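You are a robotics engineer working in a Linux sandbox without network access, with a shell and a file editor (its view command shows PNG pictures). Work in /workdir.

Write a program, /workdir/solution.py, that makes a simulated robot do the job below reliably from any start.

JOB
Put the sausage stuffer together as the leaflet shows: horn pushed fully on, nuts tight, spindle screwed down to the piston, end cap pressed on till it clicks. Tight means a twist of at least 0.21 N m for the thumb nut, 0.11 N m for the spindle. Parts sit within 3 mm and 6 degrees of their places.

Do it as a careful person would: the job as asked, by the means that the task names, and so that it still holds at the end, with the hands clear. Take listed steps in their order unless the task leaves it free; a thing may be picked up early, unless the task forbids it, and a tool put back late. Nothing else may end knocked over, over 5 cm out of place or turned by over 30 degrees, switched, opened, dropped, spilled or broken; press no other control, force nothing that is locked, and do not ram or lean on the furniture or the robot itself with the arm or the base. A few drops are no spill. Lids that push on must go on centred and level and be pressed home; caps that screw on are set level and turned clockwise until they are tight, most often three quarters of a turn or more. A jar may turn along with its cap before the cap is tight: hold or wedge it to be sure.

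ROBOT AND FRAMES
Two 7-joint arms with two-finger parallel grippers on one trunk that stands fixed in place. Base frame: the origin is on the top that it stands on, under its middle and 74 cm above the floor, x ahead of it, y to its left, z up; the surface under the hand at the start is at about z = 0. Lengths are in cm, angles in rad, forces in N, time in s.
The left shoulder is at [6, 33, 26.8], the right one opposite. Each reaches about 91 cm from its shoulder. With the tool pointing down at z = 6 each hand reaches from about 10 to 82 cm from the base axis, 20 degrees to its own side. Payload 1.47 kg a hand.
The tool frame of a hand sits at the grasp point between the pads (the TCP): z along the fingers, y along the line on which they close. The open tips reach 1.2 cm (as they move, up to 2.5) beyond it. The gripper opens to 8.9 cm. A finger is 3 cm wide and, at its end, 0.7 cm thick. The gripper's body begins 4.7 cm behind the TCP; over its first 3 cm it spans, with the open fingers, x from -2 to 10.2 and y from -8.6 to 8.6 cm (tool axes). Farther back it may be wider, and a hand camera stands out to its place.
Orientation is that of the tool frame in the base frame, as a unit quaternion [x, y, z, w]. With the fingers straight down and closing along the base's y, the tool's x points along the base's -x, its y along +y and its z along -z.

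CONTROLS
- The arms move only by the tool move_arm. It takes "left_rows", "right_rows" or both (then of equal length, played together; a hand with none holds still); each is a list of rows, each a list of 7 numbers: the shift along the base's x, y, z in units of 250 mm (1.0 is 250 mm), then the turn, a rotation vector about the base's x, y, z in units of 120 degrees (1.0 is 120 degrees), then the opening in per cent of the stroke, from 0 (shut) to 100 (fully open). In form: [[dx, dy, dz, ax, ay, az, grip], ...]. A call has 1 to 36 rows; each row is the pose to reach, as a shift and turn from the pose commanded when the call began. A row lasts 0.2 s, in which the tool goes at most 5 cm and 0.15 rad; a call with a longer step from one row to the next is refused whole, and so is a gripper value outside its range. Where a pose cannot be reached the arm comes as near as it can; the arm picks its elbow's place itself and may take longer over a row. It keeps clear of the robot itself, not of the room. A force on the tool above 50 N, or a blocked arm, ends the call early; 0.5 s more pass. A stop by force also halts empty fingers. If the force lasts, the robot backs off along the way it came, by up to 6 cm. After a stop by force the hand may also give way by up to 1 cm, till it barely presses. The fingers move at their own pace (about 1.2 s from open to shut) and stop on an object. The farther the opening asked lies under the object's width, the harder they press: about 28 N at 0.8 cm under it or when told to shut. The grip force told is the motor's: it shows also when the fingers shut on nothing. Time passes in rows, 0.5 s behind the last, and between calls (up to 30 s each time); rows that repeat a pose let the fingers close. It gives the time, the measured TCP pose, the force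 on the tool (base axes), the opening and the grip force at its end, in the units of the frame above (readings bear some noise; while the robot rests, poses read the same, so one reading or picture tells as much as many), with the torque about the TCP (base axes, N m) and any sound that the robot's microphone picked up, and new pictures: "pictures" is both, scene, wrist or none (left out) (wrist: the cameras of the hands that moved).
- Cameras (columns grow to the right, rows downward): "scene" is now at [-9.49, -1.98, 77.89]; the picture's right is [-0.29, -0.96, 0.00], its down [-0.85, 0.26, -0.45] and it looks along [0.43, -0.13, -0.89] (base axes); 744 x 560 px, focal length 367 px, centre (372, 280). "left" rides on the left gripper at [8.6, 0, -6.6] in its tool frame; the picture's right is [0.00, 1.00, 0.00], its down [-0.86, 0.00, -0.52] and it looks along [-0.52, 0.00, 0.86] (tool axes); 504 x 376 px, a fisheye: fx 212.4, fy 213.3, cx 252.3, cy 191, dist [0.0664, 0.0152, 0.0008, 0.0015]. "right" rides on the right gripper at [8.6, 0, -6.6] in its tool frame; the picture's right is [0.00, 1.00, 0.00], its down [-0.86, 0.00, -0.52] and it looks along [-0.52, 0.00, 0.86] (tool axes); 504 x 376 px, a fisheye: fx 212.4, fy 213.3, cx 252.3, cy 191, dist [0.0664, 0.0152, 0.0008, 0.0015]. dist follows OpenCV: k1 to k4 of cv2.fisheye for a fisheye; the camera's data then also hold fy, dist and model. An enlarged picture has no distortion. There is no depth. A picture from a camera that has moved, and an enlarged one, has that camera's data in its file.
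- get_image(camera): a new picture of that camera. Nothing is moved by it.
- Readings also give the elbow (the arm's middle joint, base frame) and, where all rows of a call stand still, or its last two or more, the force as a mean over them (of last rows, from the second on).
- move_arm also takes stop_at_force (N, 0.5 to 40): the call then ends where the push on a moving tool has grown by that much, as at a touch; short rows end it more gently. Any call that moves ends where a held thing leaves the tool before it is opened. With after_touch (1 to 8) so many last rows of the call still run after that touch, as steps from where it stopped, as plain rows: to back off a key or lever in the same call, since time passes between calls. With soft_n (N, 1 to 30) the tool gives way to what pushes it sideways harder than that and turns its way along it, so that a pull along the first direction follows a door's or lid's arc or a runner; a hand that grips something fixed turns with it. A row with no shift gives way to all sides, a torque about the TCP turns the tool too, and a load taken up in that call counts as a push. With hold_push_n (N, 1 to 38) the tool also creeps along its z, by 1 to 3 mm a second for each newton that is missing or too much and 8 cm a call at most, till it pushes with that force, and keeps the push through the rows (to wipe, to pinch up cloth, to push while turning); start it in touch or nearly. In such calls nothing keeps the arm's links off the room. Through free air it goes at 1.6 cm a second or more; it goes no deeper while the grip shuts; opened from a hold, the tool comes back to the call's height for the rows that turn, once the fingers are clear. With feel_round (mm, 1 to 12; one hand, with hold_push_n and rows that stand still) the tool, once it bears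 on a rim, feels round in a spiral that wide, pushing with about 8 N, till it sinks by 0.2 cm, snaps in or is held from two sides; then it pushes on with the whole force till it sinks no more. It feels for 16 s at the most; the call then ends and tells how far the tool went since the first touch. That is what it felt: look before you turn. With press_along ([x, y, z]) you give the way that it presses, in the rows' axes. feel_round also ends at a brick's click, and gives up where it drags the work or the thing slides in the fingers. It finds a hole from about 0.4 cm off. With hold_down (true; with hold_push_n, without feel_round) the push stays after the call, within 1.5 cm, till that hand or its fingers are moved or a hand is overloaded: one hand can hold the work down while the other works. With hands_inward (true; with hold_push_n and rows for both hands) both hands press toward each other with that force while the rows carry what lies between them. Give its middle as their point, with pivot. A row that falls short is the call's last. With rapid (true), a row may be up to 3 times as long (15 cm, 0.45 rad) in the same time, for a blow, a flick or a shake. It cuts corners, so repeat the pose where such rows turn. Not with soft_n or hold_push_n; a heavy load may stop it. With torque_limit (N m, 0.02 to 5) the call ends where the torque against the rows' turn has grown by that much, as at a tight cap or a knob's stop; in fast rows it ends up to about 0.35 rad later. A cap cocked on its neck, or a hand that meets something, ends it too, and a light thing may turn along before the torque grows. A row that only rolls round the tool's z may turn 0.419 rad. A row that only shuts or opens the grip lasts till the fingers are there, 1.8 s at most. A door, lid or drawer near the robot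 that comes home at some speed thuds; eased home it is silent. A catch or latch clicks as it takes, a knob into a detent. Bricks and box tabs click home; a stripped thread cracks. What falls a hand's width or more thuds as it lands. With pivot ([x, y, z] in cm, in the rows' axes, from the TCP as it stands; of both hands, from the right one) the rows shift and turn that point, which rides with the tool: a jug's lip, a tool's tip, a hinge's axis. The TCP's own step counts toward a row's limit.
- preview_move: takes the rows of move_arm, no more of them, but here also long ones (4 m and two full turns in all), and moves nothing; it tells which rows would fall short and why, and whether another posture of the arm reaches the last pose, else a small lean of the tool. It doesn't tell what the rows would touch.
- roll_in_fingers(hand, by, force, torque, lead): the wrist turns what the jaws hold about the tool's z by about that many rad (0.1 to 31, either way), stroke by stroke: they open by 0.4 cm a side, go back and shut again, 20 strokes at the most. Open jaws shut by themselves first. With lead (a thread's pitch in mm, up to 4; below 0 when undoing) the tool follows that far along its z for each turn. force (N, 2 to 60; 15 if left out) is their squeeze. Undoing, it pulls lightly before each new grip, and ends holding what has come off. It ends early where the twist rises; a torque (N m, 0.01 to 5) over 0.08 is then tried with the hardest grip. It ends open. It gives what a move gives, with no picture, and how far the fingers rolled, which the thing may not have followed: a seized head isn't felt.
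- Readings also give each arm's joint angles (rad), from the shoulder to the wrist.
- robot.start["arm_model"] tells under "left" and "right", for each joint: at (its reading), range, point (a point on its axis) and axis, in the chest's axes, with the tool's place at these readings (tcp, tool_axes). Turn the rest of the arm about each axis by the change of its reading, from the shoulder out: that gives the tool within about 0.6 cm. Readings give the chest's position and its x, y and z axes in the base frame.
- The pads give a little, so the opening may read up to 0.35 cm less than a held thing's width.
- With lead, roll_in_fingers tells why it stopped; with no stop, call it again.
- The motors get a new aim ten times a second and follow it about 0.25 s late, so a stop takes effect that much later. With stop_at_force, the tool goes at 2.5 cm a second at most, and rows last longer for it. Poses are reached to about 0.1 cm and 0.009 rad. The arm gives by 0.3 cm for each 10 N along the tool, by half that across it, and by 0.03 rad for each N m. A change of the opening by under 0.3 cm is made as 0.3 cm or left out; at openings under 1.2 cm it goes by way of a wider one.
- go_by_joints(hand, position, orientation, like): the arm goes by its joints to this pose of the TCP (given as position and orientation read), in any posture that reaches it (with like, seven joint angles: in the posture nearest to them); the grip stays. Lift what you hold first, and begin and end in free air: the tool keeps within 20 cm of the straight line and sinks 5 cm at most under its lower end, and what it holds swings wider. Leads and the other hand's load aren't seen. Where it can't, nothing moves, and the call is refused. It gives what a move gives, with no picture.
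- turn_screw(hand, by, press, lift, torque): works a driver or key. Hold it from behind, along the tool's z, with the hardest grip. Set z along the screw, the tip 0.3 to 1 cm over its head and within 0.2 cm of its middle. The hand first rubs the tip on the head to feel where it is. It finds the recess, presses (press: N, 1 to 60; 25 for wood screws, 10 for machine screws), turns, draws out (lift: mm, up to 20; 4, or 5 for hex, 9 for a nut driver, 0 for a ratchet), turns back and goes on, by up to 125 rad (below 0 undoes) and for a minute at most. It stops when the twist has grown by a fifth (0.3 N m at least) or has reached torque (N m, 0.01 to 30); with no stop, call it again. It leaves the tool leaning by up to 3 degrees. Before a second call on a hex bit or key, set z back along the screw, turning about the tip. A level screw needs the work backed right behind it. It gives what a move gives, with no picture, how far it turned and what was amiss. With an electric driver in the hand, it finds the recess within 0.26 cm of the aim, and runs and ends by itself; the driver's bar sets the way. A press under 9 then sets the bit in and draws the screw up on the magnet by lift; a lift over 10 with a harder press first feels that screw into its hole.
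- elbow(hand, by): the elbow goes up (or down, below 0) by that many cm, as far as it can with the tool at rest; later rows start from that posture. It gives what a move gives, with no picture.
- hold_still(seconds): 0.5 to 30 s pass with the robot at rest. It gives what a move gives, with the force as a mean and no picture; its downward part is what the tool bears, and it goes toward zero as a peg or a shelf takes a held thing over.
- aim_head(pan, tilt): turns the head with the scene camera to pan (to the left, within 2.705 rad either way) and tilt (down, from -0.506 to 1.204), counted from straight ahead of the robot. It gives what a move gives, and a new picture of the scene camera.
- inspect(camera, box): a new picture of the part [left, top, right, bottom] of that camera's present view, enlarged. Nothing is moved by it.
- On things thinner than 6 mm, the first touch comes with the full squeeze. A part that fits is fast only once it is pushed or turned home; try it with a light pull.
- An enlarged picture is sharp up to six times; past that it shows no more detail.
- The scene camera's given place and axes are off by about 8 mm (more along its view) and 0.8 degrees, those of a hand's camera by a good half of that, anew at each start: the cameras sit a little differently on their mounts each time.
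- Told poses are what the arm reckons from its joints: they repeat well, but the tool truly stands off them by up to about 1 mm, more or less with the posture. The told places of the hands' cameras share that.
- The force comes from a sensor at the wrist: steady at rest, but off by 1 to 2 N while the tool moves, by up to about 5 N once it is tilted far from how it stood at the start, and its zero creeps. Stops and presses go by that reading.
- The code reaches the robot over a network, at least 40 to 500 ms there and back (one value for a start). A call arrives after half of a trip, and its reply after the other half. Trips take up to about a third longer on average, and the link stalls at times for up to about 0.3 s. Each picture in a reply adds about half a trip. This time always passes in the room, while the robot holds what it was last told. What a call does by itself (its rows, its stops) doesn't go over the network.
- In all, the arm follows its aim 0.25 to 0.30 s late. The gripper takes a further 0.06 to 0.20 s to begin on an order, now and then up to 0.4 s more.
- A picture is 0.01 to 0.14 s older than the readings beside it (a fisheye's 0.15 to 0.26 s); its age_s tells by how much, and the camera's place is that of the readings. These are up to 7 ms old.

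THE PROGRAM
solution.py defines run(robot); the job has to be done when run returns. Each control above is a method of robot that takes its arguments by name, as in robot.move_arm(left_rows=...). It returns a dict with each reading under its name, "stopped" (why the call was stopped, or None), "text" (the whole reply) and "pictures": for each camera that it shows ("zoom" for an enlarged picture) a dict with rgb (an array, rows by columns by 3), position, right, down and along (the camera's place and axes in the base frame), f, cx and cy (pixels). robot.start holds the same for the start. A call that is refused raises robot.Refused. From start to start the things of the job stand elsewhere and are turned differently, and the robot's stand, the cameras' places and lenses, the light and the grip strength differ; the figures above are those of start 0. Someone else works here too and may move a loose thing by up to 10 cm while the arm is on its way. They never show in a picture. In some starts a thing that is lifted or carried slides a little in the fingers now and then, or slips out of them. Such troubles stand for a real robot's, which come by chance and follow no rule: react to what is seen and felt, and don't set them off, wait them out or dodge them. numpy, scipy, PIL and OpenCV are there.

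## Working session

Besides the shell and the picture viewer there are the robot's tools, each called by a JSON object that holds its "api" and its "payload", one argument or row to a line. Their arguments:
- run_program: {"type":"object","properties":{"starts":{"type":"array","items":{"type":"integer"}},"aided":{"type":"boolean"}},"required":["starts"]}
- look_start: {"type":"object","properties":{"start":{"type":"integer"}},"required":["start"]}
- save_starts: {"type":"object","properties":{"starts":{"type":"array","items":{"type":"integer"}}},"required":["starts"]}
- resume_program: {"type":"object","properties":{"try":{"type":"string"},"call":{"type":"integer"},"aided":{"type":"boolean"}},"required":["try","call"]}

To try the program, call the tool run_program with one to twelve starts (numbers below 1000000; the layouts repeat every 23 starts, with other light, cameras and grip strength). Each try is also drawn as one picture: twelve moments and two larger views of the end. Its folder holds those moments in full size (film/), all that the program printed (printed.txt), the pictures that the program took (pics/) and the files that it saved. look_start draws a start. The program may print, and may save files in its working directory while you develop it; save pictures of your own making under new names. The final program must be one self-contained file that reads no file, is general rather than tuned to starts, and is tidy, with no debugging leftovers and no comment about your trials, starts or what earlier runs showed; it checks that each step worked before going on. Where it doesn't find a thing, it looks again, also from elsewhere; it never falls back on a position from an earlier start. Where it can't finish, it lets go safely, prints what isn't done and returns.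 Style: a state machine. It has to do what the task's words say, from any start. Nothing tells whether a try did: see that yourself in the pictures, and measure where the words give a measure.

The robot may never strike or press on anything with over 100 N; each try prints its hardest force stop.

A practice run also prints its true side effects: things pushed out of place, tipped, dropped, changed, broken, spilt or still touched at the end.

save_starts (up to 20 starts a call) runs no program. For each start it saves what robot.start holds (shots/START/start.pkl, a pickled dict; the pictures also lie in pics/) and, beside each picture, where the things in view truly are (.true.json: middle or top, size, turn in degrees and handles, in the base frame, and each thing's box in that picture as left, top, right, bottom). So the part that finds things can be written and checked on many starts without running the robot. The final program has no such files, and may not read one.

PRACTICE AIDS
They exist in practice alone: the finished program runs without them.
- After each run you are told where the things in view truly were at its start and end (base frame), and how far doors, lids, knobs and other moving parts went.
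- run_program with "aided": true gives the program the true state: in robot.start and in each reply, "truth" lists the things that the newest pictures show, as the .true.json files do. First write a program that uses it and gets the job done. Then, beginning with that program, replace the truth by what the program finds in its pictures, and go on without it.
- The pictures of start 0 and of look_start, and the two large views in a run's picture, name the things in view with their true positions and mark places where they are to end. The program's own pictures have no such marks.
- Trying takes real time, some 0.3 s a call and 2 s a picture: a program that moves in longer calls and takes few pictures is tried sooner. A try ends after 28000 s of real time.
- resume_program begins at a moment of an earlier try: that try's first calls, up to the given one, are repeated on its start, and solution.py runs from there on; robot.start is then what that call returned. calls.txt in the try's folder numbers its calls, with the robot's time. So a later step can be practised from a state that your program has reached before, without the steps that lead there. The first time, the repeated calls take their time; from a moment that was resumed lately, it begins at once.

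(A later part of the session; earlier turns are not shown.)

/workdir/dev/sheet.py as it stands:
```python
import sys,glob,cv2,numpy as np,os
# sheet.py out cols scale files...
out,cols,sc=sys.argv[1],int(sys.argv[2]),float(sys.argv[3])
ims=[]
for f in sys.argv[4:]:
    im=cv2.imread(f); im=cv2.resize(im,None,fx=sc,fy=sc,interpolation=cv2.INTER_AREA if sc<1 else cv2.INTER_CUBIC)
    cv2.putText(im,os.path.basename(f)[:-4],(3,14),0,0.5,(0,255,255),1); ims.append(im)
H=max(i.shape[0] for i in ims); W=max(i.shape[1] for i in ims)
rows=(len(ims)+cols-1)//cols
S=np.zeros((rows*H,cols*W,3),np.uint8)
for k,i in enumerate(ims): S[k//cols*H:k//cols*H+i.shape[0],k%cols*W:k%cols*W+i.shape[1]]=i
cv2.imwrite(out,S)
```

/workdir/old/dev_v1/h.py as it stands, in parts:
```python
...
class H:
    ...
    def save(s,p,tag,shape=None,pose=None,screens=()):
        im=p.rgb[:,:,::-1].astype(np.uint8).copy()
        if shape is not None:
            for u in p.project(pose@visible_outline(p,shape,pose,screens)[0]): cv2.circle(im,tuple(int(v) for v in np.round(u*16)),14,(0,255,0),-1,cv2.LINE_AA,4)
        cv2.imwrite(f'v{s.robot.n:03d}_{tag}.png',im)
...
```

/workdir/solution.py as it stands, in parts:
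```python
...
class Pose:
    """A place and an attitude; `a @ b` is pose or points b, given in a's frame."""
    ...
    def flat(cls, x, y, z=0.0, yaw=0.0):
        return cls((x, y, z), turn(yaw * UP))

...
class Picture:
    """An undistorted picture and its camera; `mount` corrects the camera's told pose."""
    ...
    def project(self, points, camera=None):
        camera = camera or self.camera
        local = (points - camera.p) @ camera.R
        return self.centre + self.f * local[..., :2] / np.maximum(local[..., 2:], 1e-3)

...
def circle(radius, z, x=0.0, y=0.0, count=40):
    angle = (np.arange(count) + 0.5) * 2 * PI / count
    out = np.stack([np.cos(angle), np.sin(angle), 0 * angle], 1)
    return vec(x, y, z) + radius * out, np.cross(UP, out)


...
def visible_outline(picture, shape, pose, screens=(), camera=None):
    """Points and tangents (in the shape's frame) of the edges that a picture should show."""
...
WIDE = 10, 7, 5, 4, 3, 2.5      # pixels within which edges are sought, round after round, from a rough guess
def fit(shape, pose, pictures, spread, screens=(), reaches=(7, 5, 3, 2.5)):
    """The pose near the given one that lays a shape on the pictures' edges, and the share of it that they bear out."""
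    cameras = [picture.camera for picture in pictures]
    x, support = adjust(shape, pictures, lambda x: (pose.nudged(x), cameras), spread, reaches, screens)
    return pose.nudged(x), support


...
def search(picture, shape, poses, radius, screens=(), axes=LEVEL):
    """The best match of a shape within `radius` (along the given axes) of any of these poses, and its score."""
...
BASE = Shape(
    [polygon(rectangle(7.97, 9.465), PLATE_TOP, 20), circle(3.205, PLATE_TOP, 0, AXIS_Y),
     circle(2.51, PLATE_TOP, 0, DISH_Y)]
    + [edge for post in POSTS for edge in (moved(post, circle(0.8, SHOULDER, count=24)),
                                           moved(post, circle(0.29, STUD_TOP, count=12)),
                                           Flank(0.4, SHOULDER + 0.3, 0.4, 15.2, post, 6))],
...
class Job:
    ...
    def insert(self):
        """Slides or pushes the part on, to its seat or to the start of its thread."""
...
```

View /workdir/pics/s.png

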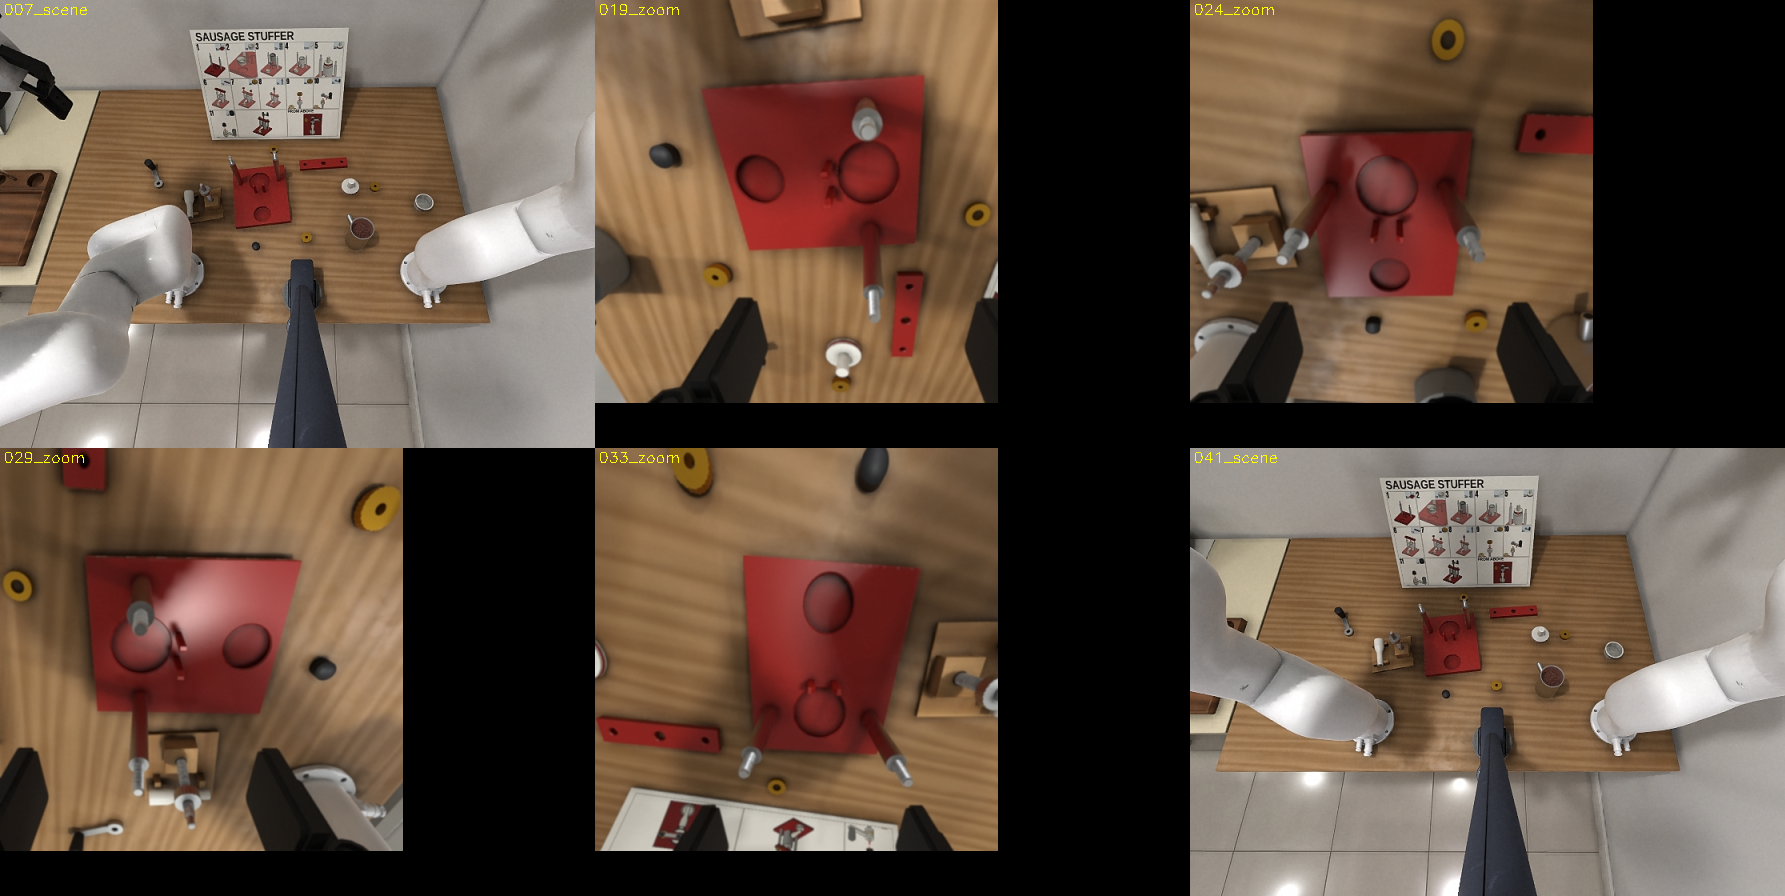

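```bash
cd /workdir; cat src/b_pictures.py | sed -n 1,345p
```

```text
# ------------------------------------------------------------------ pictures

FAINT = 5.0         # a step of colour, per pixel, that half counts as an edge


class Picture:
    """An undistorted picture and its camera; `mount` corrects the camera's told pose."""

    def __init__(self, data, mount=np.zeros(6)):
        self.rgb = np.asarray(data["rgb"], np.uint8)
        axes = np.array([data["right"], data["down"], data["along"]], float).T
        self.told = Pose(data["position"], turn(turn_of(axes)))
        self.camera = self.told.nudged(mount)
        self.f = data["f"]
        self.centre = vec(data["cx"], data["cy"]) - 0.5
        self.size = vec(self.rgb.shape[1], self.rgb.shape[0])
        self.smooth = cv2.GaussianBlur(self.rgb.astype(np.float32), (0, 0), 0.8)
        self.fields = {}

    def project(self, points, camera=None):
        camera = camera or self.camera
        local = (points - camera.p) @ camera.R
        return self.centre + self.f * local[..., :2] / np.maximum(local[..., 2:], 1e-3)

    def inside(self, pixels, margin=2):
        return np.all((pixels >= margin) & (pixels < self.size - 1 - margin), -1)

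    def scale(self, point):
        """Pixels to the centimetre at a point."""
        return self.f / ((point - self.camera.p) @ self.camera.R[:, 2])

    def edge_field(self, blur):
        """For each pixel, the doubled direction of its colour step, with a length from 0 (none) to 1 (clear)."""
        if blur not in self.fields:
            steps = np.zeros(self.rgb.shape[:2] + (2,), np.float32)
            for channel in cv2.split(self.rgb):
                image = cv2.GaussianBlur(channel.astype(np.float32), (0, 0), blur)
                dx, dy = (cv2.Sobel(image, cv2.CV_32F, *order, scale=blur / 8) for order in ((1, 0), (0, 1)))
                steps[..., 0] += dx * dx - dy * dy
                steps[..., 1] += 2 * dx * dy
            steps /= np.hypot(steps[..., :1], steps[..., 1:]) + FAINT ** 2
            self.fields = {blur: steps}
        return self.fields[blur]


def resized(data, factor):
    rgb = cv2.resize(np.asarray(data["rgb"], np.uint8), None, fx=factor, fy=factor,
                     interpolation=cv2.INTER_AREA if factor < 1 else cv2.INTER_LINEAR)
    return {**data, "rgb": rgb, **{key: factor * data[key] for key in ("f", "cx", "cy")}}


def sample(image, pixels):
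    flat = np.asarray(pixels, np.float32).reshape(-1, 2)
    rows = -(-len(flat) // 1024)
    grid = np.resize(flat, (rows, 1024, 2))
    values = cv2.remap(image, grid, None, cv2.INTER_LINEAR, borderMode=cv2.BORDER_REPLICATE)
    return values.reshape((-1,) + image.shape[2:])[:len(flat)].reshape(pixels.shape[:-1] + image.shape[2:])


def lens_pixels(lens, local):
    """Pixels of points (in camera axes) in a camera's own, unenlarged view."""
    out = np.maximum(np.hypot(local[:, 0], local[:, 1]), 1e-9)
    angle = np.arctan2(out, local[:, 2])
    if lens.get("model") == "fisheye":
        radius = angle * (1 + sum(k * angle ** (2 * i + 2) for i, k in enumerate(lens["dist"])))
    else:
        radius = np.tan(np.minimum(angle, 1.5))
    focal = vec(lens["f"], lens.get("fy", lens["f"]))
    return vec(lens["cx"], lens["cy"]) + focal * local[:, :2] * (radius / out)[:, None]


# ------------------------------------------------------- outlines and fitting

OBLIQUE = vec(30, 20, 50)       # an eye from which a shape shows its whole extent


def circle(radius, z, x=0.0, y=0.0, count=40):
    angle = (np.arange(count) + 0.5) * 2 * PI / count
    out = np.stack([np.cos(angle), np.sin(angle), 0 * angle], 1)
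    return vec(x, y, z) + radius * out, np.cross(UP, out)


def line(a, b, count=12):
    a, b = np.array(a, float), np.array(b, float)
    share = (np.arange(count)[:, None] + 1) / (count + 1)
    return a + share * (b - a), np.tile(unit(b - a), (count, 1))


def polygon(corners, z, count=12):
    corners = [(*corner, z) for corner in corners]
    sides = [line(a, b, count) for a, b in zip(corners, corners[1:] + corners[:1])]
    return np.concatenate([p for p, _ in sides]), np.concatenate([t for _, t in sides])


def moved(pose, edge):
    return pose @ edge[0], edge[1] @ pose.R.T


class Flank:
    """The two sides of a cone frustum as they show from an eye; the cone stands on the z axis of `pose`."""

    def __init__(self, r0, z0, r1, z1, pose=Pose(), count=8):
        self.r0, self.z0, self.r1, self.z1, self.pose, self.count = r0, z0, r1, z1, pose, count

    def edge(self, eye):
        eye = self.pose.inverse() @ eye
        radius_at_eye = self.r0 + (self.r1 - self.r0) * (eye[2] - self.z0) / (self.z1 - self.z0)
        spread = np.arccos(np.clip(radius_at_eye / max(np.hypot(*eye[:2]), 1e-6), -1, 1))
        outs = [heading(np.arctan2(eye[1], eye[0]) + side * spread) for side in (-1, 1)]
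        sides = [line(out * self.r0 + self.z0 * UP, out * self.r1 + self.z1 * UP, self.count) for out in outs]
        return moved(self.pose, [np.concatenate(both) for both in zip(*sides)])


class Brow:
    """The far half of a level circle: the outline of a dome."""

    def __init__(self, radius, z):
        self.points, self.tangents = circle(radius, z)

    def edge(self, eye):
        far = np.argsort(self.points[:, :2] @ eye[:2])[:len(self.points) // 2]
        return self.points[far], self.tangents[far]


class Shape:
    """A rigid thing: the edges that show from above, the solids that fill it, the turn about its z after which it
    looks the same, the further edges that tell it from the side, and points of each of its colours."""

    lies = Pose()
    core = None         # a round part of it that is easier to find than the whole

    def __init__(self, edges, solids, period=0.0, sides=(), **marks):
        self.edges, self.solids, self.period, self.sides = edges, solids, period, list(sides)
        self.marks = {colour: np.array(points, float) for colour, points in marks.items()}

    def outline(self, eye):
        edges = self.edges + self.sides * bool(unit(eye)[2] < 0.5)
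        edges = [edge if isinstance(edge, tuple) else edge.edge(eye) for edge in edges]
        return np.concatenate([p for p, _ in edges]), np.concatenate([t for _, t in edges])

    def resting(self, R):
        """The pose with this attitude in which it just touches the table."""
        return Pose(UP * max(np.abs(own.R[2]) @ half + radius * np.sin(own.tilt) - own.p[2]
                             for own, half, radius in placed(Pose(R=R), self.solids)), R)

    def turned_over(self, pose):
        """The pose in which it takes the same place end over end."""
        return pose @ self.resting(turn(vec(0, PI, 0)))

    def bounds(self, margin=0.0):
        """Corners of the box round its edges."""
        points = self.outline(OBLIQUE)[0]
        low, high = points.min(0) - margin, points.max(0) + margin
        return np.array([(x, y, z) for x in (low[0], high[0]) for y in (low[1], high[1]) for z in (low[2], high[2])])


class Group(Shape):
    """Shapes in their poses, as one rigid thing; only edges within `radius` of its origin count."""

    def __init__(self, members, radius=np.inf):
        super().__init__([], [solid for shape, pose in members for solid in placed(pose, shape.solids)], 2 * PI)
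        self.members, self.radius = members, radius
        for shape, pose in members:
            for colour, points in shape.marks.items():
                self.marks[colour] = np.r_[self.marks.get(colour, np.zeros((0, 3))), pose @ points]

    def outline(self, eye):
        edges = [moved(pose, shape.outline(pose.inverse() @ eye)) for shape, pose in self.members]
        points, tangents = (np.concatenate(both) for both in zip(*edges))
        near = np.linalg.norm(points, axis=1) < self.radius
        return points[near], tangents[near]


class Fallen(Group):
    """A shape tipped over by `tilt` toward `side`, with the middle of its marks over the origin. The marks are
    given inside of it, and lifted to its top. `holds` are points of it, with its width across its axis there; those
    with a third entry have that width along the axis."""

    def __init__(self, shape, tilt, holds, side=0.0, **marks):
        lies = shape.resting(turn(tilt * heading(side + PI / 2)))
        self.lies = lies.shifted(-np.mean(lies @ np.concatenate(list(marks.values())), 0) * vec(1, 1, 0))
        self.holds, self.side = holds, side
        super().__init__([(shape, self.lies)])
        self.marks = {}
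        for colour, points in marks.items():
            columns = (self.lies @ points)[:, None] + np.linspace(6, 0, 121)[:, None] * UP
            tops = np.argmax(Solids(self.solids).distance(columns) < 0.05, 1)
            self.marks[colour] = columns[np.arange(len(columns)), tops]


RAY_STEPS = np.r_[0.12, 0.25, 0.45, np.arange(0.7, 6, 0.35), np.arange(6, 24, 0.6)]


def hidden(points, eye, solids):
    """Which points lie behind a solid, as seen from the eye."""
    to_eye = eye - points
    steps = np.minimum(RAY_STEPS, np.linalg.norm(to_eye, axis=1)[:, None] - 1.0)
    return Solids(solids).distance(points[:, None] + steps[..., None] * unit(to_eye)[:, None]).min(1) < -0.03


def covered(picture, points, solids, margin):
    """Like `hidden`, for many points: those within `margin` of a solid's image that lie lower than its top."""
    pixels, behind = picture.project(points), np.zeros(len(points), bool)
    for pose, half, radius in solids:
        corners = np.array(list(product(*zip(-half, half))))
        hull = pose @ (corners[:, None] + circle(radius, 0, count=12)[0]).reshape(-1, 3)
        if ((hull - picture.camera.p) @ picture.camera.R[:, 2]).min() > 0.5:
            sides = ConvexHull(picture.project(hull)).equations
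            inside = (pixels @ sides[:, :2].T + sides[:, 2]).max(1) < margin * picture.scale(pose.p)
            behind |= inside & (points[:, 2] < hull[:, 2].max())
    return behind


def visible_outline(picture, shape, pose, screens=(), camera=None):
    """Points and tangents (in the shape's frame) of the edges that a picture should show."""
    camera = camera or picture.camera
    points, tangents = shape.outline(pose.inverse() @ camera.p)
    world = pose @ points
    shown = picture.inside(picture.project(world, camera), 4)
    shown &= ~hidden(world, camera.p, placed(pose, shape.solids) + list(screens))
    return points[shown], tangents[shown]


def across(picture, pose, points, tangents, camera=None):
    """Pixels of edge points and the unit directions across the edges there."""
    pixels = picture.project(pose @ points, camera)
    along = unit(picture.project(pose @ (points + 0.01 * tangents), camera) - pixels)
    return pixels, along[:, ::-1] * vec(-1, 1)


def find_edges(picture, pixels, normals, reach):
    """Offsets along the normals to the clearest step of colour within reach, and how clear it is (0 to 1)."""
    offsets = np.arange(-reach - 1.5, reach + 1.6, 0.5)
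    along = normals[:, ::-1] * vec(1, -1)
    grid = (pixels[:, None, None] + offsets[:, None, None] * normals[:, None, None]
            + np.linspace(-3, 3, 5)[:, None] * along[:, None, None])
    profile = sample(picture.smooth, grid).mean(2)
    slope = np.linalg.norm(profile[:, 4:] - profile[:, :-4], axis=-1) / 2
    offsets = offsets[3:-3]
    before, here, after = slope[:, :-2], slope[:, 1:-1], slope[:, 2:]
    peaks = np.where((here >= before) & (here > after), np.sqrt(here) * np.exp(-0.5 * (offsets / reach) ** 2), 0)
    rows, best = np.arange(len(pixels)), peaks.argmax(1)
    before, here, after = before[rows, best], here[rows, best], after[rows, best]
    shift = 0.25 * (before - after) / np.minimum(before - 2 * here + after, -1e-6)
    clarity = here ** 2 / (here ** 2 + FAINT ** 2) * (peaks[rows, best] > 0)
    return offsets[best] + np.clip(shift, -0.5, 0.5), clarity


def adjust(shape, pictures, unpack, spread, reaches, screens):
    """Robust least squares of an outline on the pictures' edges. `unpack` turns the unknowns, which are
    expected within `spread` of zero, into the shape's pose and the cameras. Gives them and the support."""
    spread = np.array(spread, float)
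    free = np.flatnonzero(spread)
    x, support = np.zeros(len(spread)), 0.0
    for reach in reaches:
        pose, cameras = unpack(x)
        marks, clarity = [], []
        for picture, camera in zip(pictures, cameras):
            points, tangents = visible_outline(picture, shape, pose, screens, camera)
            if len(points) < 6:
                return x, 0.0
            pixels, normals = across(picture, pose, points, tangents, camera)
            offsets, clear = find_edges(picture, pixels, normals, reach)
            marks.append((points, pixels + offsets[:, None] * normals, normals))
            clarity.append(clear)
        clarity = np.concatenate(clarity)

        def misses(values):
            at, eyes = unpack(values)
            return np.concatenate([np.sum((picture.project(at @ points, eye) - edges) * normals, 1)
                                   for picture, eye, (points, edges, normals) in zip(pictures, eyes, marks)])

        miss = misses(x)
        J = np.stack([(misses(x + 1e-4 * np.eye(len(x))[i]) - miss) / 1e-4 for i in free], 1)
        step = np.zeros(len(free))
        for width in (0.8, 0.6, 0.45, 0.35, 0.3, 0.3):
            weight = clarity / (1 + ((miss + J @ step) / (width * reach)) ** 2) ** 2
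            step = -np.linalg.solve(J.T @ (weight[:, None] * J) + np.diag(spread[free] ** -2),
                                    J.T @ (weight * miss) + x[free] / spread[free] ** 2)
        x[free] += step
        support = np.mean(clarity * (np.abs(miss + J @ step) < 1.2))
    return x, support


WIDE = 10, 7, 5, 4, 3, 2.5      # pixels within which edges are sought, round after round, from a rough guess


def fit(shape, pose, pictures, spread, screens=(), reaches=(7, 5, 3, 2.5)):
    """The pose near the given one that lays a shape on the pictures' edges, and the share of it that they bear out."""
    cameras = [picture.camera for picture in pictures]
    x, support = adjust(shape, pictures, lambda x: (pose.nudged(x), cameras), spread, reaches, screens)
    return pose.nudged(x), support


LEVEL = np.eye(3)[:2]


def search(picture, shape, poses, radius, screens=(), axes=LEVEL):
    """The best match of a shape within `radius` (along the given axes) of any of these poses, and its score."""
    scale = picture.scale(poses[0].p)
    step = max(2.5 / scale, radius / 28)
    steps = picture.edge_field(round(0.9 * step * scale) / 2)
    ticks = np.arange(-int(radius / step), int(radius / step) + 1) * step
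    shifts = np.array(list(product(ticks, repeat=len(axes)))) @ axes
    shifts = shifts[np.linalg.norm(shifts, axis=1) <= radius + 1e-6]
    likely = 1 - 0.2 * np.sum(shifts ** 2, 1) / radius ** 2
    best = poses[0], 0.0
    for pose in poses:
        points, tangents = visible_outline(picture, shape, pose, screens)
        if len(points) < 6:
            continue
        normals = across(picture, pose, points, tangents)[1]
        wanted = np.stack([normals[:, 0] ** 2 - normals[:, 1] ** 2, 2 * normals[:, 0] * normals[:, 1]], 1)
        pixels = picture.project((pose @ points) + shifts[:, None])
        scores = likely * np.mean(np.sum(sample(steps, pixels) * wanted, 2) * picture.inside(pixels), 1)
        if scores.max() > best[1]:
            best = pose.shifted(shifts[scores.argmax()]), scores.max()
    return best


# ------------------------------------------------------------------- colours

WOOD = vec(0.28, -0.37)
COLOURS = {"wood": (0, 0), "light": (-0.27, 0.34), "red": (0.97, 0.27), "brass": (0.05, -0.95), "meat": (0.16, 0.22)}


def tint(rgb):
    """Colour without brightness: the logarithms of red and of blue against green."""
    logs = np.log(rgb + 4)
    return np.stack([logs[..., 0] - logs[..., 1], logs[..., 2] - logs[..., 1]], -1)


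def colour_maps(picture, table):
    """For each colour, where the picture shows it. The wood at these points of the table sets the white balance."""
    pixels = picture.project(table)
    wood = sample(picture.smooth, pixels)
    wood = wood[picture.inside(pixels) & (np.linalg.norm(tint(wood) - WOOD, axis=1) < 0.3)]
    wood = wood if len(wood) else 90 * np.exp([[WOOD[0], 0, WOOD[1]]])
    centres = (np.median(tint(wood), 0) + list(COLOURS.values())).astype(np.float32)
    nearest = np.concatenate([np.argmin(np.sum((tint(strip)[:, :, None] - centres) ** 2, 3), 2).astype(np.uint8)
                              for strip in np.array_split(picture.smooth, 20)])
    maps = {colour: nearest == index for index, colour in enumerate(COLOURS)}
    dark = picture.smooth[..., 1] < 0.74 * np.median(wood[:, 1])
```

```bash
cd /workdir; ls dev; cat runs/056_start214/pics/033_zoom.json; grep -n "def look" -A32 src/e_arm.py; grep -n "HEX\|^CRANK\|^SPINDLE" -A4 src/c_parts.py | head -70
```

```text
__pycache__
build.py
devlib.py
ed.py
kin_test.py
ld.py
md.py
measure.py
mock.py
mockall.sh
mount4.pkl
pk.py
rs.py
sheet.py
show_axes.py
show_balls.py
t1.py
t10.py
t11.py
t12.py
t13.py
t14.py
t15.py
t16.py
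t17.py
t18.py
t19.py
t2.py
t20.py
t21.py
t22.py
t23.py
t24.py
t25.py
t26.py
t27.py
t28.py
t29.py
t3.py
t30.py
t31.py
t32.py
t4.py
t5.py
t6.py
t7.py
t8.py
t9.py
truth.py
wrap.py
x1.py
x10.py
x2.py
x3.py
x4.py
x5.py
x6.py
x7.py
x8.py
x9.py
{"position": [25.13, 10.06, 28.7], "right": [-0.1822, 0.9832, -0.0003], "down": [0.8418, 0.1561, 0.5167], "along": [0.508, 0.0939, -0.8562], "f": 300.8, "cx": 265.1, "cy": 403.3, "age_s": 0.255}279:    def look(self, points):
280-        """An enlarged picture of the hand's camera that takes in these points."""
281-        pixels = lens_pixels(self.lens, self.camera.inverse() @ points)
282-        size = np.array(self.lens["rgb"].shape[1::-1])
283-        low = np.clip(pixels.min(0) - 2, 0, size - 12)
284-        high = np.clip(pixels.max(0) + 2, low + 12, size)
285-        zoom = self.cell.zoom(self.name, low, high)
286-        distance = np.median(np.linalg.norm(points - self.camera.p, axis=1))
287-        return Picture(resized(zoom, min(1.0, FINEST * distance / zoom["f"])), self.mount)
288-
289-    def screens(self):
290-        return placed(self.tool, gripper_screens(self.opening))
291-
292-
293-class Cell:
294-    """The robot with its two arms, and the table and walls around it."""
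295-
296-    def __init__(self, robot):
297-        self.robot, self.calls, self.heard = robot, 0, ""
298-        self.arms = {name: Arm(self, name) for name in HANDS}
299-        self.feet = [arm.chain.foot for arm in self.arms.values()] + [vec(0, 0, 0)]        # the last is the mast's
300-        self.head = np.array(robot.start["pictures"]["scene"]["position"])
301-        self.table = self.room = self.counter = self.spots = self.patches = None
302-
303-    def call(self, control, **arguments):
304-        self.calls += 1
305-        try:
306-            reply = getattr(self.robot, control)(**arguments)
307-        except self.robot.Refused as refusal:
308-            raise Trouble(f"{control} was refused: {refusal}") from refusal
309-        self.heard += str(reply.get("heard", ""))
310-        if control != "inspect":
311-            for arm in self.arms.values():
64:SPINDLE = Shape([circle(1.38, 8.8, count=61), Flank(0.4, 10.7, 0.4, 11.4, count=5), circle(0.3, 11.6, count=16),
65-                 Flank(0.6, 8.9, 0.6, 9.5, count=4), Flank(0.58, 0.2, 0.58, 7.4, count=14), circle(0.58, 0.12)],
66-                [drum(1.38, 7.6, 8.8), drum(0.58, 0.1, 9.6), drum(0.48, 0.1, 10.6), drum(0.39, 0.1, 11.5)],
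67-                sides=[circle(1.38, 7.6), Flank(0.58, 0.2, 0.58, 7.4, count=25)], light=dots(1.0, 8.8))
68:HEX = Shape([line((*corner, 9.6), (*corner, 10.5), 10) for corner in hexagon(0.57)] + [polygon(hexagon(0.57), 9.6, 5)],
69-            [drum(0.47, 9.0, 10.6), drum(0.39, 9.0, 11.5)])
70-RING = Shape([circle(1.3, 0.8), circle(0.643, 0.8, count=24)], [drum(1.3, 0, 0.8)],
71-             sides=[circle(1.3, 0), Flank(1.3, 0, 1.3, 0.8, count=5)], brass=dots(0.97, 0.8))
72-KNOB = Pose((6.4, 0, 0))
73:CRANK = Shape([circle(1.3, 1.0), polygon(hexagon(0.61), 1.0, 4), Flank(0.93, 0.8, 1.14, 3.8, KNOB),
74-               moved(KNOB, circle(0.8, 4.4, count=16)), moved(KNOB, circle(1.15, 4.0, count=24))]
75-              + [line((1.3, y, 0.65), (5.3, y, 0.65)) for y in (-0.69, 0.69)],
76-              [drum(1.3, 0, 1.0), box((0, 7.3), (-0.69, 0.69), (0.1, 0.65))]
77-              + placed(KNOB, [drum(0.93, 0.7, 4.1), drum(1.08, 3, 4.0)]),
```

```bash
cd /workdir; cat dev/devlib.py | head -70; cat > dev/t33.py <<'E'
import sys, json; sys.path.insert(0,'/workdir')
import numpy as np, cv2
from PIL import Image
import solution as S
from solution import *
P='runs/056_start214/pics/'
def load(n):
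    d=json.load(open(P+n+'.json')); d['rgb']=np.array(Image.open(P+n+'.png').convert('RGB')); return d
# the head's estimate
whole=load('007_scene')
pic=Picture(whole); 
true=Pose.flat(29.4,12.2,0,np.radians(-83))
seen=search(pic,BASE,[true@Pose.flat(0,0,0,y) for y in (0,-.02,.02)],4.0)[0]
seen,s=fit(BASE,seen,[pic],(1,1,0,0,0,0.03),reaches=WIDE); print('head',seen.p,np.degrees(seen.yaw),s)
base=seen; turns=(0,-.04,.04,-.08,.08)
out=[]
for n in ('019_zoom','024_zoom','029_zoom','033_zoom'):
    p=Picture(load(n))
    res=[]
    for y in turns:
        rough,sc=search(p,BASE,[base@Pose.flat(0,0,0,y)],3.5)
        f,s=fit(BASE,rough,[p],(1,1,.5,.01,.01,.05))
        f2,s2=fit(BASE,rough,[p],(1,1,1.0,.02,.02,.05),reaches=WIDE)
        print(n,y,rough.p.round(2),round(sc,2),f.p.round(2),round(np.degrees(f.yaw),1),round(s,2),'wide',f2.p.round(2),round(np.degrees(f2.yaw),1),round(s2,2))
        res.append((s,f))
    s,f=max(res,key=lambda r:r[0]); base=Pose.flat(*base.p,f.yaw); turns=(0,)
    im=p.rgb.copy()
    for q in p.project(f@visible_outline(p,BASE,f)[0]): cv2.circle(im,tuple(int(v) for v in q),1,(0,255,0),-1)
    Image.fromarray(im).save(f'pics/c_{n}.png')
E
python dev/t33.py
```

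```text
# ---- development only
import pickle,time,sys,glob,os
np.set_printoptions(suppress=True,linewidth=170,precision=3)
NM={'stuffer base':'base','stuffer barrel':'barrel','parts rest':'rest','drip dish':'dish','end cap':'cap','spacer ring':'ring','stuffing horn':'horn','thumb nut':'first nut'}
def truth_pose(t):
    P=Pose.flat(*t['centre'][:2],t['foot_top_z'][0],np.radians(t['yaw']))
    return P@Pose({'stuffer barrel':(0,1.7,0),'crank':(-3.1,0,0),'stuffing horn':(0,0,1.27)}.get(t['name'],(0,0,0)))
def truth_poses(truth):
    P={}
    for t in truth:
        k=NM.get(t['name'],t['name'])
        if k=='first nut' and k in P: k='second nut'
        if k in SHAPES and k not in P: P[k]=truth_pose(t)
    return P
head [28.88405603 11.01686374  0.        ] -82.56815105007945 0.77054197
019_zoom 0 [29.7  12.25  0.  ] 0.35 [29.68 12.19 -0.63] -82.8 0.47 wide [29.78 12.23 -1.27] -82.8 0.65
019_zoom -0.04 [29.5  12.65  0.  ] 0.27 [29.47 12.5  -0.54] -85.1 0.32 wide [29.78 12.23 -1.27] -82.8 0.65
019_zoom 0.04 [29.91 12.04  0.  ] 0.33 [29.85 12.11 -0.75] -81.3 0.35 wide [29.78 12.23 -1.27] -82.8 0.65
019_zoom -0.08 [29.09 12.45  0.  ] 0.23 [29.3  12.32 -0.8 ] -86.5 0.34 wide [29.46 12.42 -0.79] -84.8 0.39
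019_zoom 0.08 [30.11 11.84  0.  ] 0.28 [30.02 12.08 -0.64] -78.9 0.36 wide [29.93 12.16 -1.08] -81.2 0.41
024_zoom 0 [30.01 11.47  0.  ] 0.32 [29.54 11.79 -1.1 ] -82.6 0.65 wide [29.37 11.78 -1.31] -82.8 0.75
029_zoom 0 [29.09 12.03  0.  ] 0.34 [28.98 12.16 -1.2 ] -82.8 0.72 wide [28.98 12.16 -1.2 ] -82.8 0.71
033_zoom 0 [28.66 12.78  0.  ] 0.35 [28.77 12.76 -0.18] -82.7 0.36 wide [29.32 12.62 -1.18] -82.9 0.7
```

```bash
cd /workdir; grep -n "roll_in" runs/056_start211/calls.txt | tail -5; ls runs/056_start211/pics | grep png | wc -l; awk 'NR>=455 && NR<=600' runs/056_start211/calls.txt | awk '{printf "%s:%s:%s ", $1,$2,substr($4,1,7)}'; echo; grep -n "crank" -B1 -A4 src/c_parts.py | sed -n 1,90p
```

```text
390:390 818.7 s roll_in_fingers
396:396 867.8 s roll_in_fingers
432:432 976.4 s roll_in_fingers
438:438 1042.4 s roll_in_fingers
444:444 1088.2 s roll_in_fingers
169
455:1097.8:inspect 456:1102.7:move_ar 457:1102.8:inspect 458:1105.0:move_ar 459:1106.4:move_ar 460:1108.4:move_ar 461:1111.3:move_ar 462:1112.4:go_by_j 463:1115.2:move_ar 464:1116.2:go_by_j 465:1117.0:move_ar 466:1118.3:move_ar 467:1118.4:inspect 468:1118.5:inspect 469:1120.5:move_ar 470:1121.5:move_ar 471:1122.5:move_ar 472:1123.5:move_ar 473:1127.5:move_ar 474:1128.6:hold_st 475:1128.7:inspect 476:1130.4:move_ar 477:1131.6:move_ar 478:1131.7:inspect 479:1133.1:move_ar 480:1134.7:go_by_j 481:1136.8:go_by_j 482:1139.0:go_by_j 483:1140.0:hold_st 484:1140.2:inspect 485:1146.7:move_ar 486:1146.8:inspect 487:1149.6:move_ar 488:1151.0:move_ar 489:1153.0:move_ar 490:1155.5:move_ar 491:1156.5:go_by_j 492:1158.9:move_ar 493:1160.0:go_by_j 494:1160.8:move_ar 495:1162.3:move_ar 496:1162.3:inspect 497:1162.6:inspect 498:1165.2:move_ar 499:1166.2:move_ar 500:1168.7:move_ar 501:1169.7:move_ar 502:1170.7:move_ar 503:1171.7:move_ar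 504:1172.7:move_ar 505:1173.8:move_ar 506:1174.8:move_ar 507:1176.0:move_ar 508:1177.0:hold_st 509:1177.1:inspect 510:1180.9:move_ar 511:1182.1:move_ar 512:1183.3:move_ar 513:1184.1:move_ar 514:1185.5:move_ar 515:1185.5:inspect 516:1185.8:inspect 517:1188.4:move_ar 518:1189.4:move_ar 519:1190.4:move_ar 520:1191.4:move_ar 521:1193.9:move_ar 522:1194.9:move_ar 523:1195.9:move_ar 524:1196.9:move_ar 525:1197.8:move_ar 526:1198.8:move_ar 527:1199.8:move_ar 528:1201.0:move_ar 529:1202.1:hold_st 530:1202.2:inspect 531:1205.7:move_ar 532:1206.9:move_ar 533:1208.2:move_ar 534:1209.1:go_by_j 535:1209.9:move_ar 536:1211.2:move_ar 537:1211.3:inspect 538:1211.5:inspect 539:1214.1:move_ar 540:1215.2:move_ar 541:1217.9:move_ar 542:1218.9:move_ar 543:1219.9:move_ar 544:1220.9:move_ar 545:1221.9:move_ar 546:1222.9:move_ar 547:1223.9:move_ar 548:1225.1:move_ar 549:1226.1:hold_st 550:1226.2:inspect 551:1230.0:move_ar 552:1231.2:move_ar 553:1234.7:move_ar 554:1235.5:go_by_j 555:1237.5:move_ar 556:1238.5:go_by_j 557:1239.5:hold_st 558:1239.6:inspect 559:1244.8:move_ar 560:1248.1:move_ar 561:1249.3:move_ar 562:1251.1:move_ar 563:1252.0:move_ar 564:1252.9:go_by_j 565:1254.0:hold_st 566:1254.1:inspect 567:1259.8:move_ar 568:1259.8:inspect 569:1262.7:move_ar 570:1264.2:move_ar 571:1266.1:move_ar 572:1269.2:move_ar 573:1270.4:go_by_j 574:1271.2:move_ar 575:1272.5:move_ar 576:1272.6:inspect 577:1272.8:inspect 578:1275.4:move_ar 579:1276.4:move_ar 580:1277.4:move_ar 581:1278.4:move_ar 582:1281.0:move_ar 583:1282.0:move_ar 584:1283.0:move_ar 585:1284.0:move_ar 586:1285.0:move_ar 587:1286.0:move_ar 588:1287.0:move_ar 589:1288.2:move_ar 590:1289.3:hold_st 591:1289.4:inspect 592:1292.9:move_ar 593:1294.1:move_ar 594:1295.5:move_ar 595:1296.3:move_ar 596:1297.6:move_ar 597:1297.7:inspect 598:1297.9:inspect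 599:1300.5:move_ar 600:1301.5:move_ar 
101-SHAPES = {"base": BASE, "dish": DISH, "barrel": BARREL, "horn": HORN, "piston": PISTON, "crossbar": CROSSBAR,
102:          "first nut": NUT, "second nut": NUT, "spindle": SPINDLE, "ring": RING, "crank": CRANK, "cap": CAP,
103-          "rest": REST, "leaflet": LEAFLET}
104-
105-
106-def ridge(spread, *heights):
--
128-    "ring": [Fallen(RING, PI / 2, [(0.4 * UP, 2.6), (0.4 * UP, 0.8, "along")], brass=ridge(0.7, 0.25, 0.55))],
129:    "crank": [Fallen(CRANK, 1.47, [(KNOB @ (2.6 * UP), 2.2), (vec(3.2, 0, 0.4), 0.6, "along")], side,
130-                     black=KNOB @ list(product((-0.4, 0.4), [0], (2, 3.4))),
131-                     light=[(x, 0, 0.4) for x in (-0.6, 0, 0.6, 2.5)]) for side in (-PI / 2, PI / 2)],
132-    "cap": [Fallen(CAP, PI / 2, [(0.8 * UP, 2.2), (0.9 * UP, 1.8, "along")], black=ridge(0.5, 0.4, 1.2)),
133-            Fallen(CAP, PI, [(0.8 * UP, 2.2)], black=dots(0.7, 0.5))],
--
266-    Step("ring", ("spindle",), (0, 0, 8.8), entry=2.8, standoff=6.8, grip=Grip((0, 0, 0.2), 2.6)),
267:    Step("crank", ("spindle", "ring"), (0, 0, 9.6), entry=2.0, standoff=6.0, grip=Grip((0, 0, 0.2), 2.32, (0, PI)),
268-         spare=(Grip(KNOB @ (1.8 * UP), 2.25, ALL_ROUND[::2], penalty=4.5),),
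269-         alike=spins(1), aside=3.5, hangs=Pose((0, 0, 0.19), turn(vec(0, 0.15, 0)))),
270:    Step("cap", ("spindle", "crank"), (0, 0, 10.6), entry=1.0, standoff=5.0, grip=Grip((0, 0, 0.3), 2.2), click=38),
271-]
272-
273-# Closed fingers on the rear half of the barrel's rim, in the barrel's frame.
274-BRACES = [tool_down(2.6 * heading(side) + 10.1 * UP, side + skew + PI * (lean > 0), lean)
```

```bash
cd /workdir; sed -n '444,456p' runs/056_start211/calls.txt; ls runs/056_start211/pics | grep png | tr '\n' ' ' | cut -c1-3000; echo; ls runs/056_start211/film; cat runs/056_start211/printed.txt | wc -l
```

```text
444 1088.2 s roll_in_fingers
445 1089.3 s hold_still
446 1089.4 s inspect
447 1090.4 s move_arm
448 1091.6 s move_arm
449 1091.7 s inspect
450 1091.9 s inspect
451 1093.4 s move_arm
452 1094.9 s go_by_joints
453 1096.6 s go_by_joints
454 1097.7 s hold_still
455 1097.8 s inspect
456 1102.7 s move_arm
000_left.png 000_right.png 000_scene.png 001_scene.png 006_scene.png 007_zoom.png 008_zoom.png 009_zoom.png 010_zoom.png 011_zoom.png 012_zoom.png 020_zoom.png 021_zoom.png 024_zoom.png 025_zoom.png 029_zoom.png 030_zoom.png 034_zoom.png 035_zoom.png 043_zoom.png 044_zoom.png 048_zoom.png 049_zoom.png 053_zoom.png 054_zoom.png 057_zoom.png 058_zoom.png 062_scene.png 063_zoom.png 064_zoom.png 065_zoom.png 066_zoom.png 067_zoom.png 068_zoom.png 076_zoom.png 081_zoom.png 084_zoom.png 096_zoom.png 097_zoom.png 103_zoom.png 107_zoom.png 112_zoom.png 114_zoom.png 129_zoom.png 130_zoom.png 138_zoom.png 141_zoom.png 148_zoom.png 151_zoom.png 162_zoom.png 173_zoom.png 175_zoom.png 215_zoom.png 216_zoom.png 266_zoom.png 267_zoom.png 270_zoom.png 279_zoom.png 281_zoom.png 293_zoom.png 294_zoom.png 305_zoom.png 309_zoom.png 317_zoom.png 319_zoom.png 332_zoom.png 333_zoom.png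 339_zoom.png 342_zoom.png 347_zoom.png 349_zoom.png 358_zoom.png 359_zoom.png 377_zoom.png 383_zoom.png 390_zoom.png 397_zoom.png 400_zoom.png 407_zoom.png 409_zoom.png 418_zoom.png 419_zoom.png 427_zoom.png 433_zoom.png 438_zoom.png 445_zoom.png 448_zoom.png 452_zoom.png 454_zoom.png 466_zoom.png 467_zoom.png 474_zoom.png 482_zoom.png 489_zoom.png 495_zoom.png 498_zoom.png 499_zoom.png 505_zoom.png 507_zoom.png 517_zoom.png 518_zoom.png 525_zoom.png 528_zoom.png 534_zoom.png 536_zoom.png 547_zoom.png 548_zoom.png 560_zoom.png 566_zoom.png 567_zoom.png 581_zoom.png 588_zoom.png 589_zoom.png 602_zoom.png 610_zoom.png 618_zoom.png 620_zoom.png 628_zoom.png 629_zoom.png 644_zoom.png 650_zoom.png 651_zoom.png 665_zoom.png 671_zoom.png 672_zoom.png 685_zoom.png 694_zoom.png 702_zoom.png 704_zoom.png 711_zoom.png 712_zoom.png 724_zoom.png 731_zoom.png 732_zoom.png 747_zoom.png 753_zoom.png 754_zoom.png 768_zoom.png 776_zoom.png 784_zoom.png 790_zoom.png 799_zoom.png 801_zoom.png 816_zoom.png 827_zoom.png 829_zoom.png 844_zoom.png 845_zoom.png 857_zoom.png 864_zoom.png 865_zoom.png 877_zoom.png 884_zoom.png 885_zoom.png 897_zoom.png 905_zoom.png 914_zoom.png 916_zoom.png 926_zoom.png 927_zoom.png 928_zoom.png 941_zoom.png 948_zoom.png 949_zoom.png 962_zoom.png 963_zoom.png 970_zoom.png 971_zoom.png 984_zoom.png 

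00_0s.png
01_44s.png
02_83s.png
03_136s.png
04_201s.png
05_314s.png
06_433s.png
07_819s.png
08_1042s.png
09_1282s.png
10_1497s.png
11_1764s.png
17
```

```bash
cd /workdir; cat > dev/pm.py <<'E'
import sys,glob,os
run=sys.argv[1]; a,b=int(sys.argv[2]),int(sys.argv[3])
calls=[l.split() for l in open(run+'/calls.txt') if 'inspect' in l]
pics=sorted(glob.glob(run+'/pics/*_zoom.png'),key=lambda p:int(os.path.basename(p).split('_')[0]))
print(len(calls),len(pics),file=sys.stderr)
print(' '.join(p for c,p in zip(calls,pics) if a<=int(c[0])<=b))
E
python dev/sheet.py pics/s.png 4 0.9 $(python dev/pm.py runs/056_start211 446 516)
```

```text
163 163
```

View /workdir/pics/s.png

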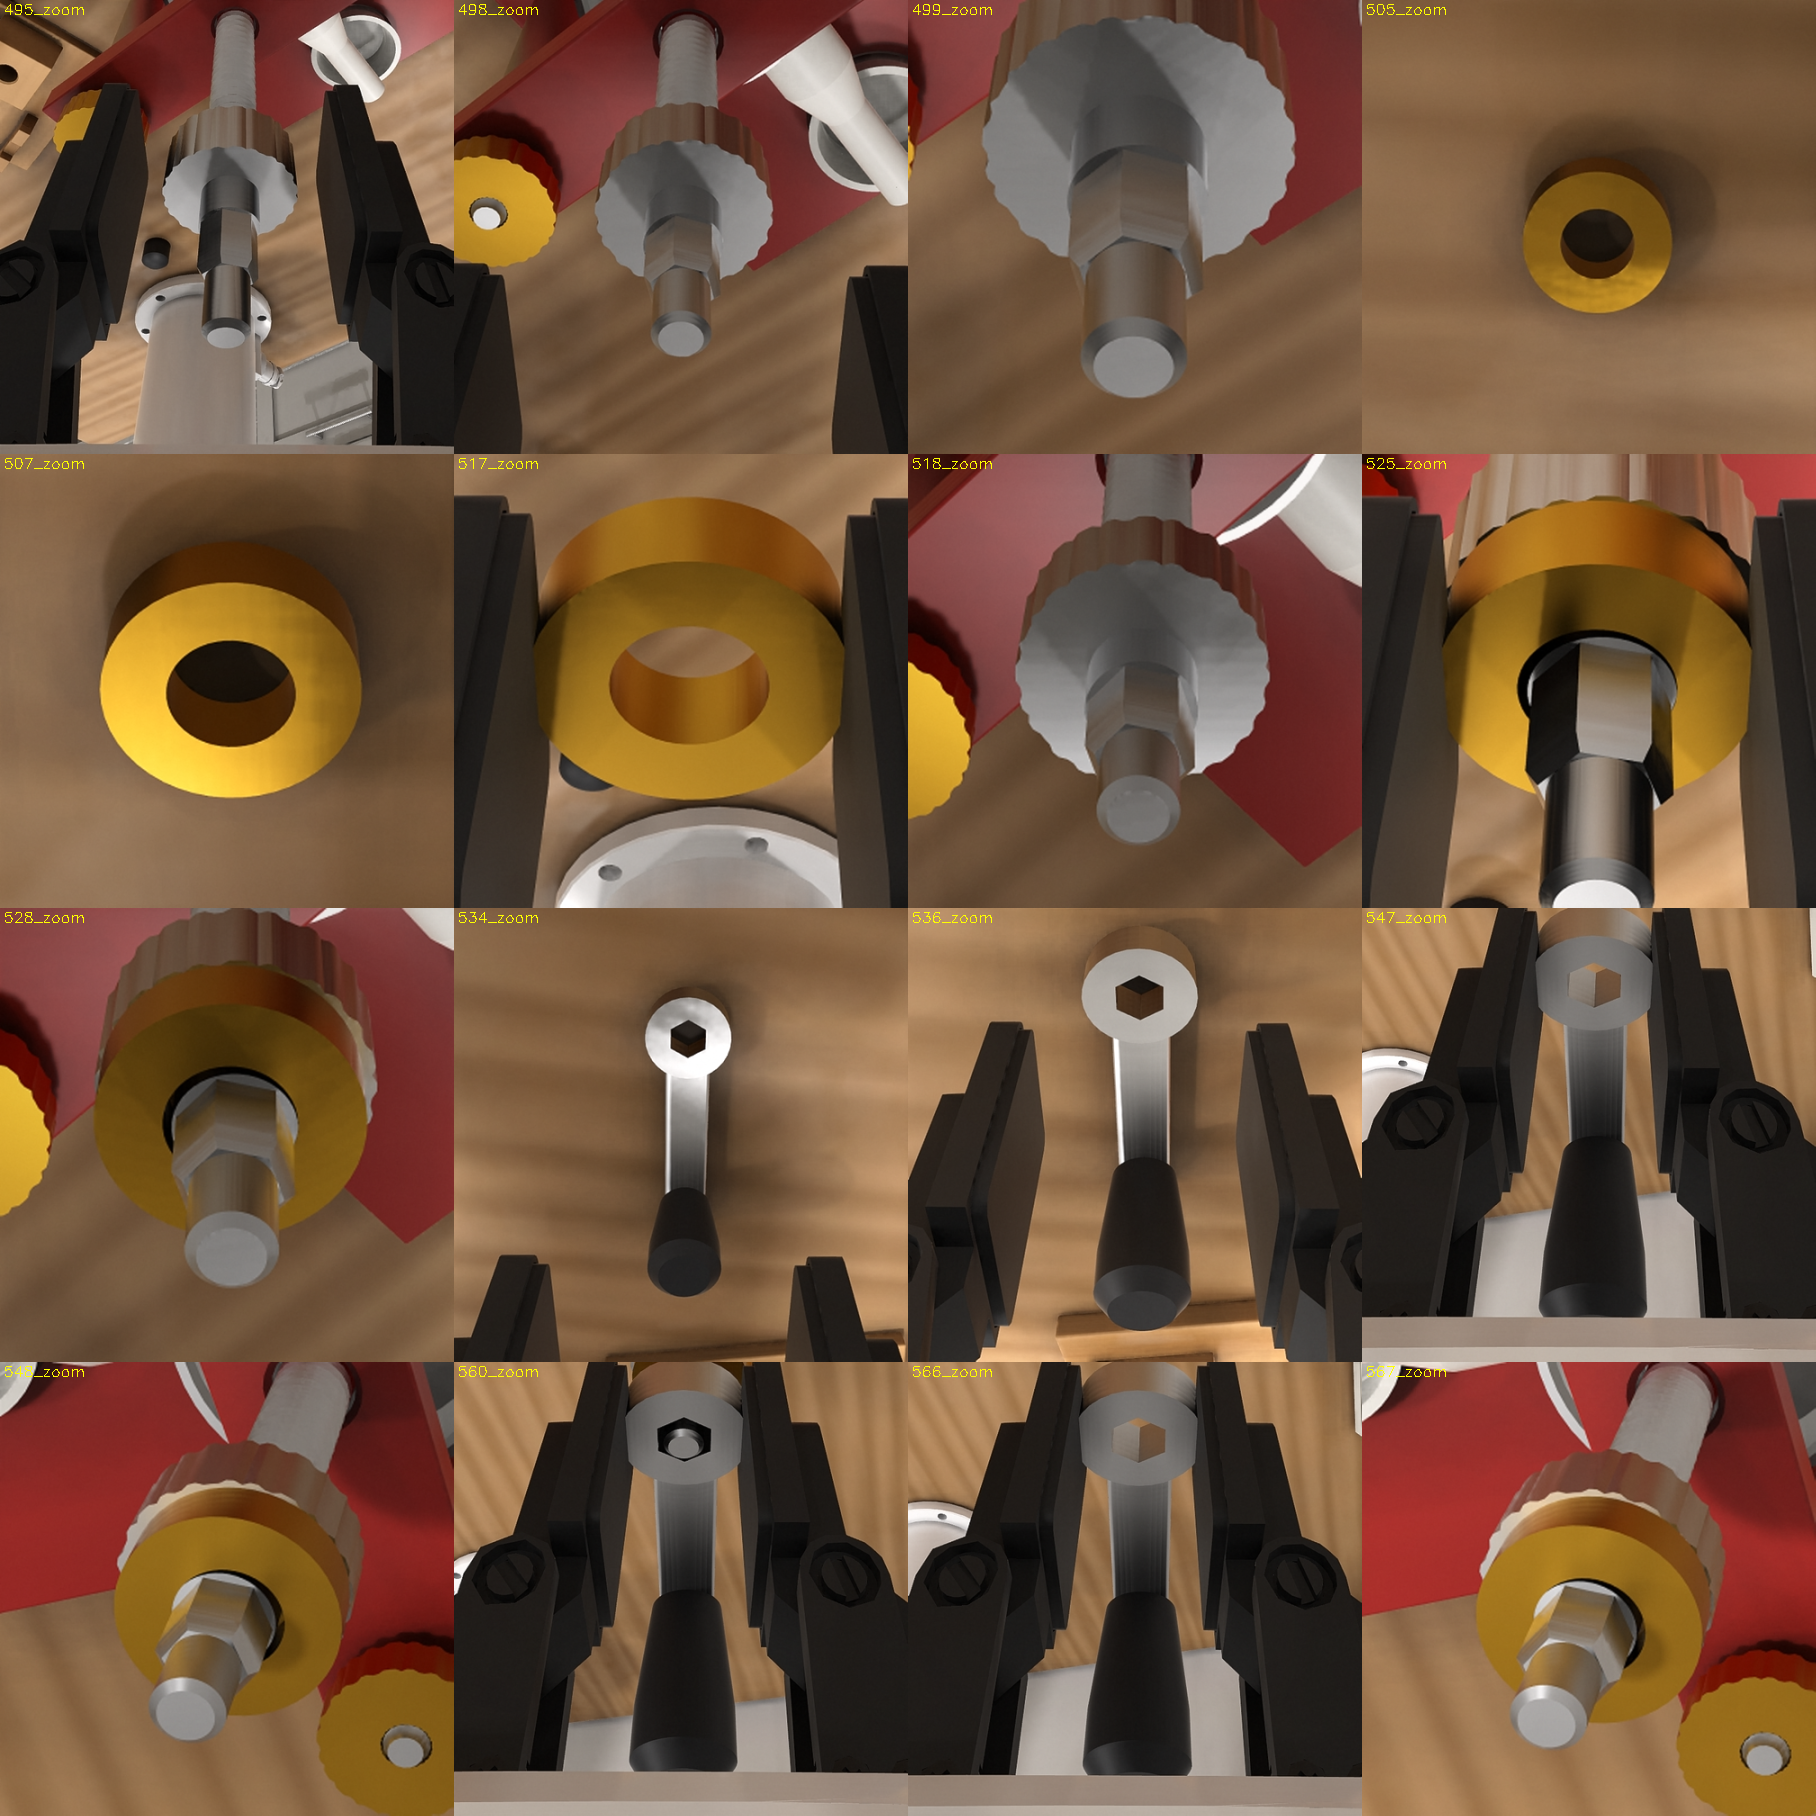

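```bash
cd /workdir; wc -l runs/056_start215/calls.txt; L=$(python dev/pm.py runs/056_start215 560 948); echo $L | tr ' ' '\n' | wc -l; python dev/sheet.py pics/s.png 7 0.5 $(echo $L | tr ' ' '\n' | head -42)
```

```text
948 runs/056_start215/calls.txt
107224 224
```

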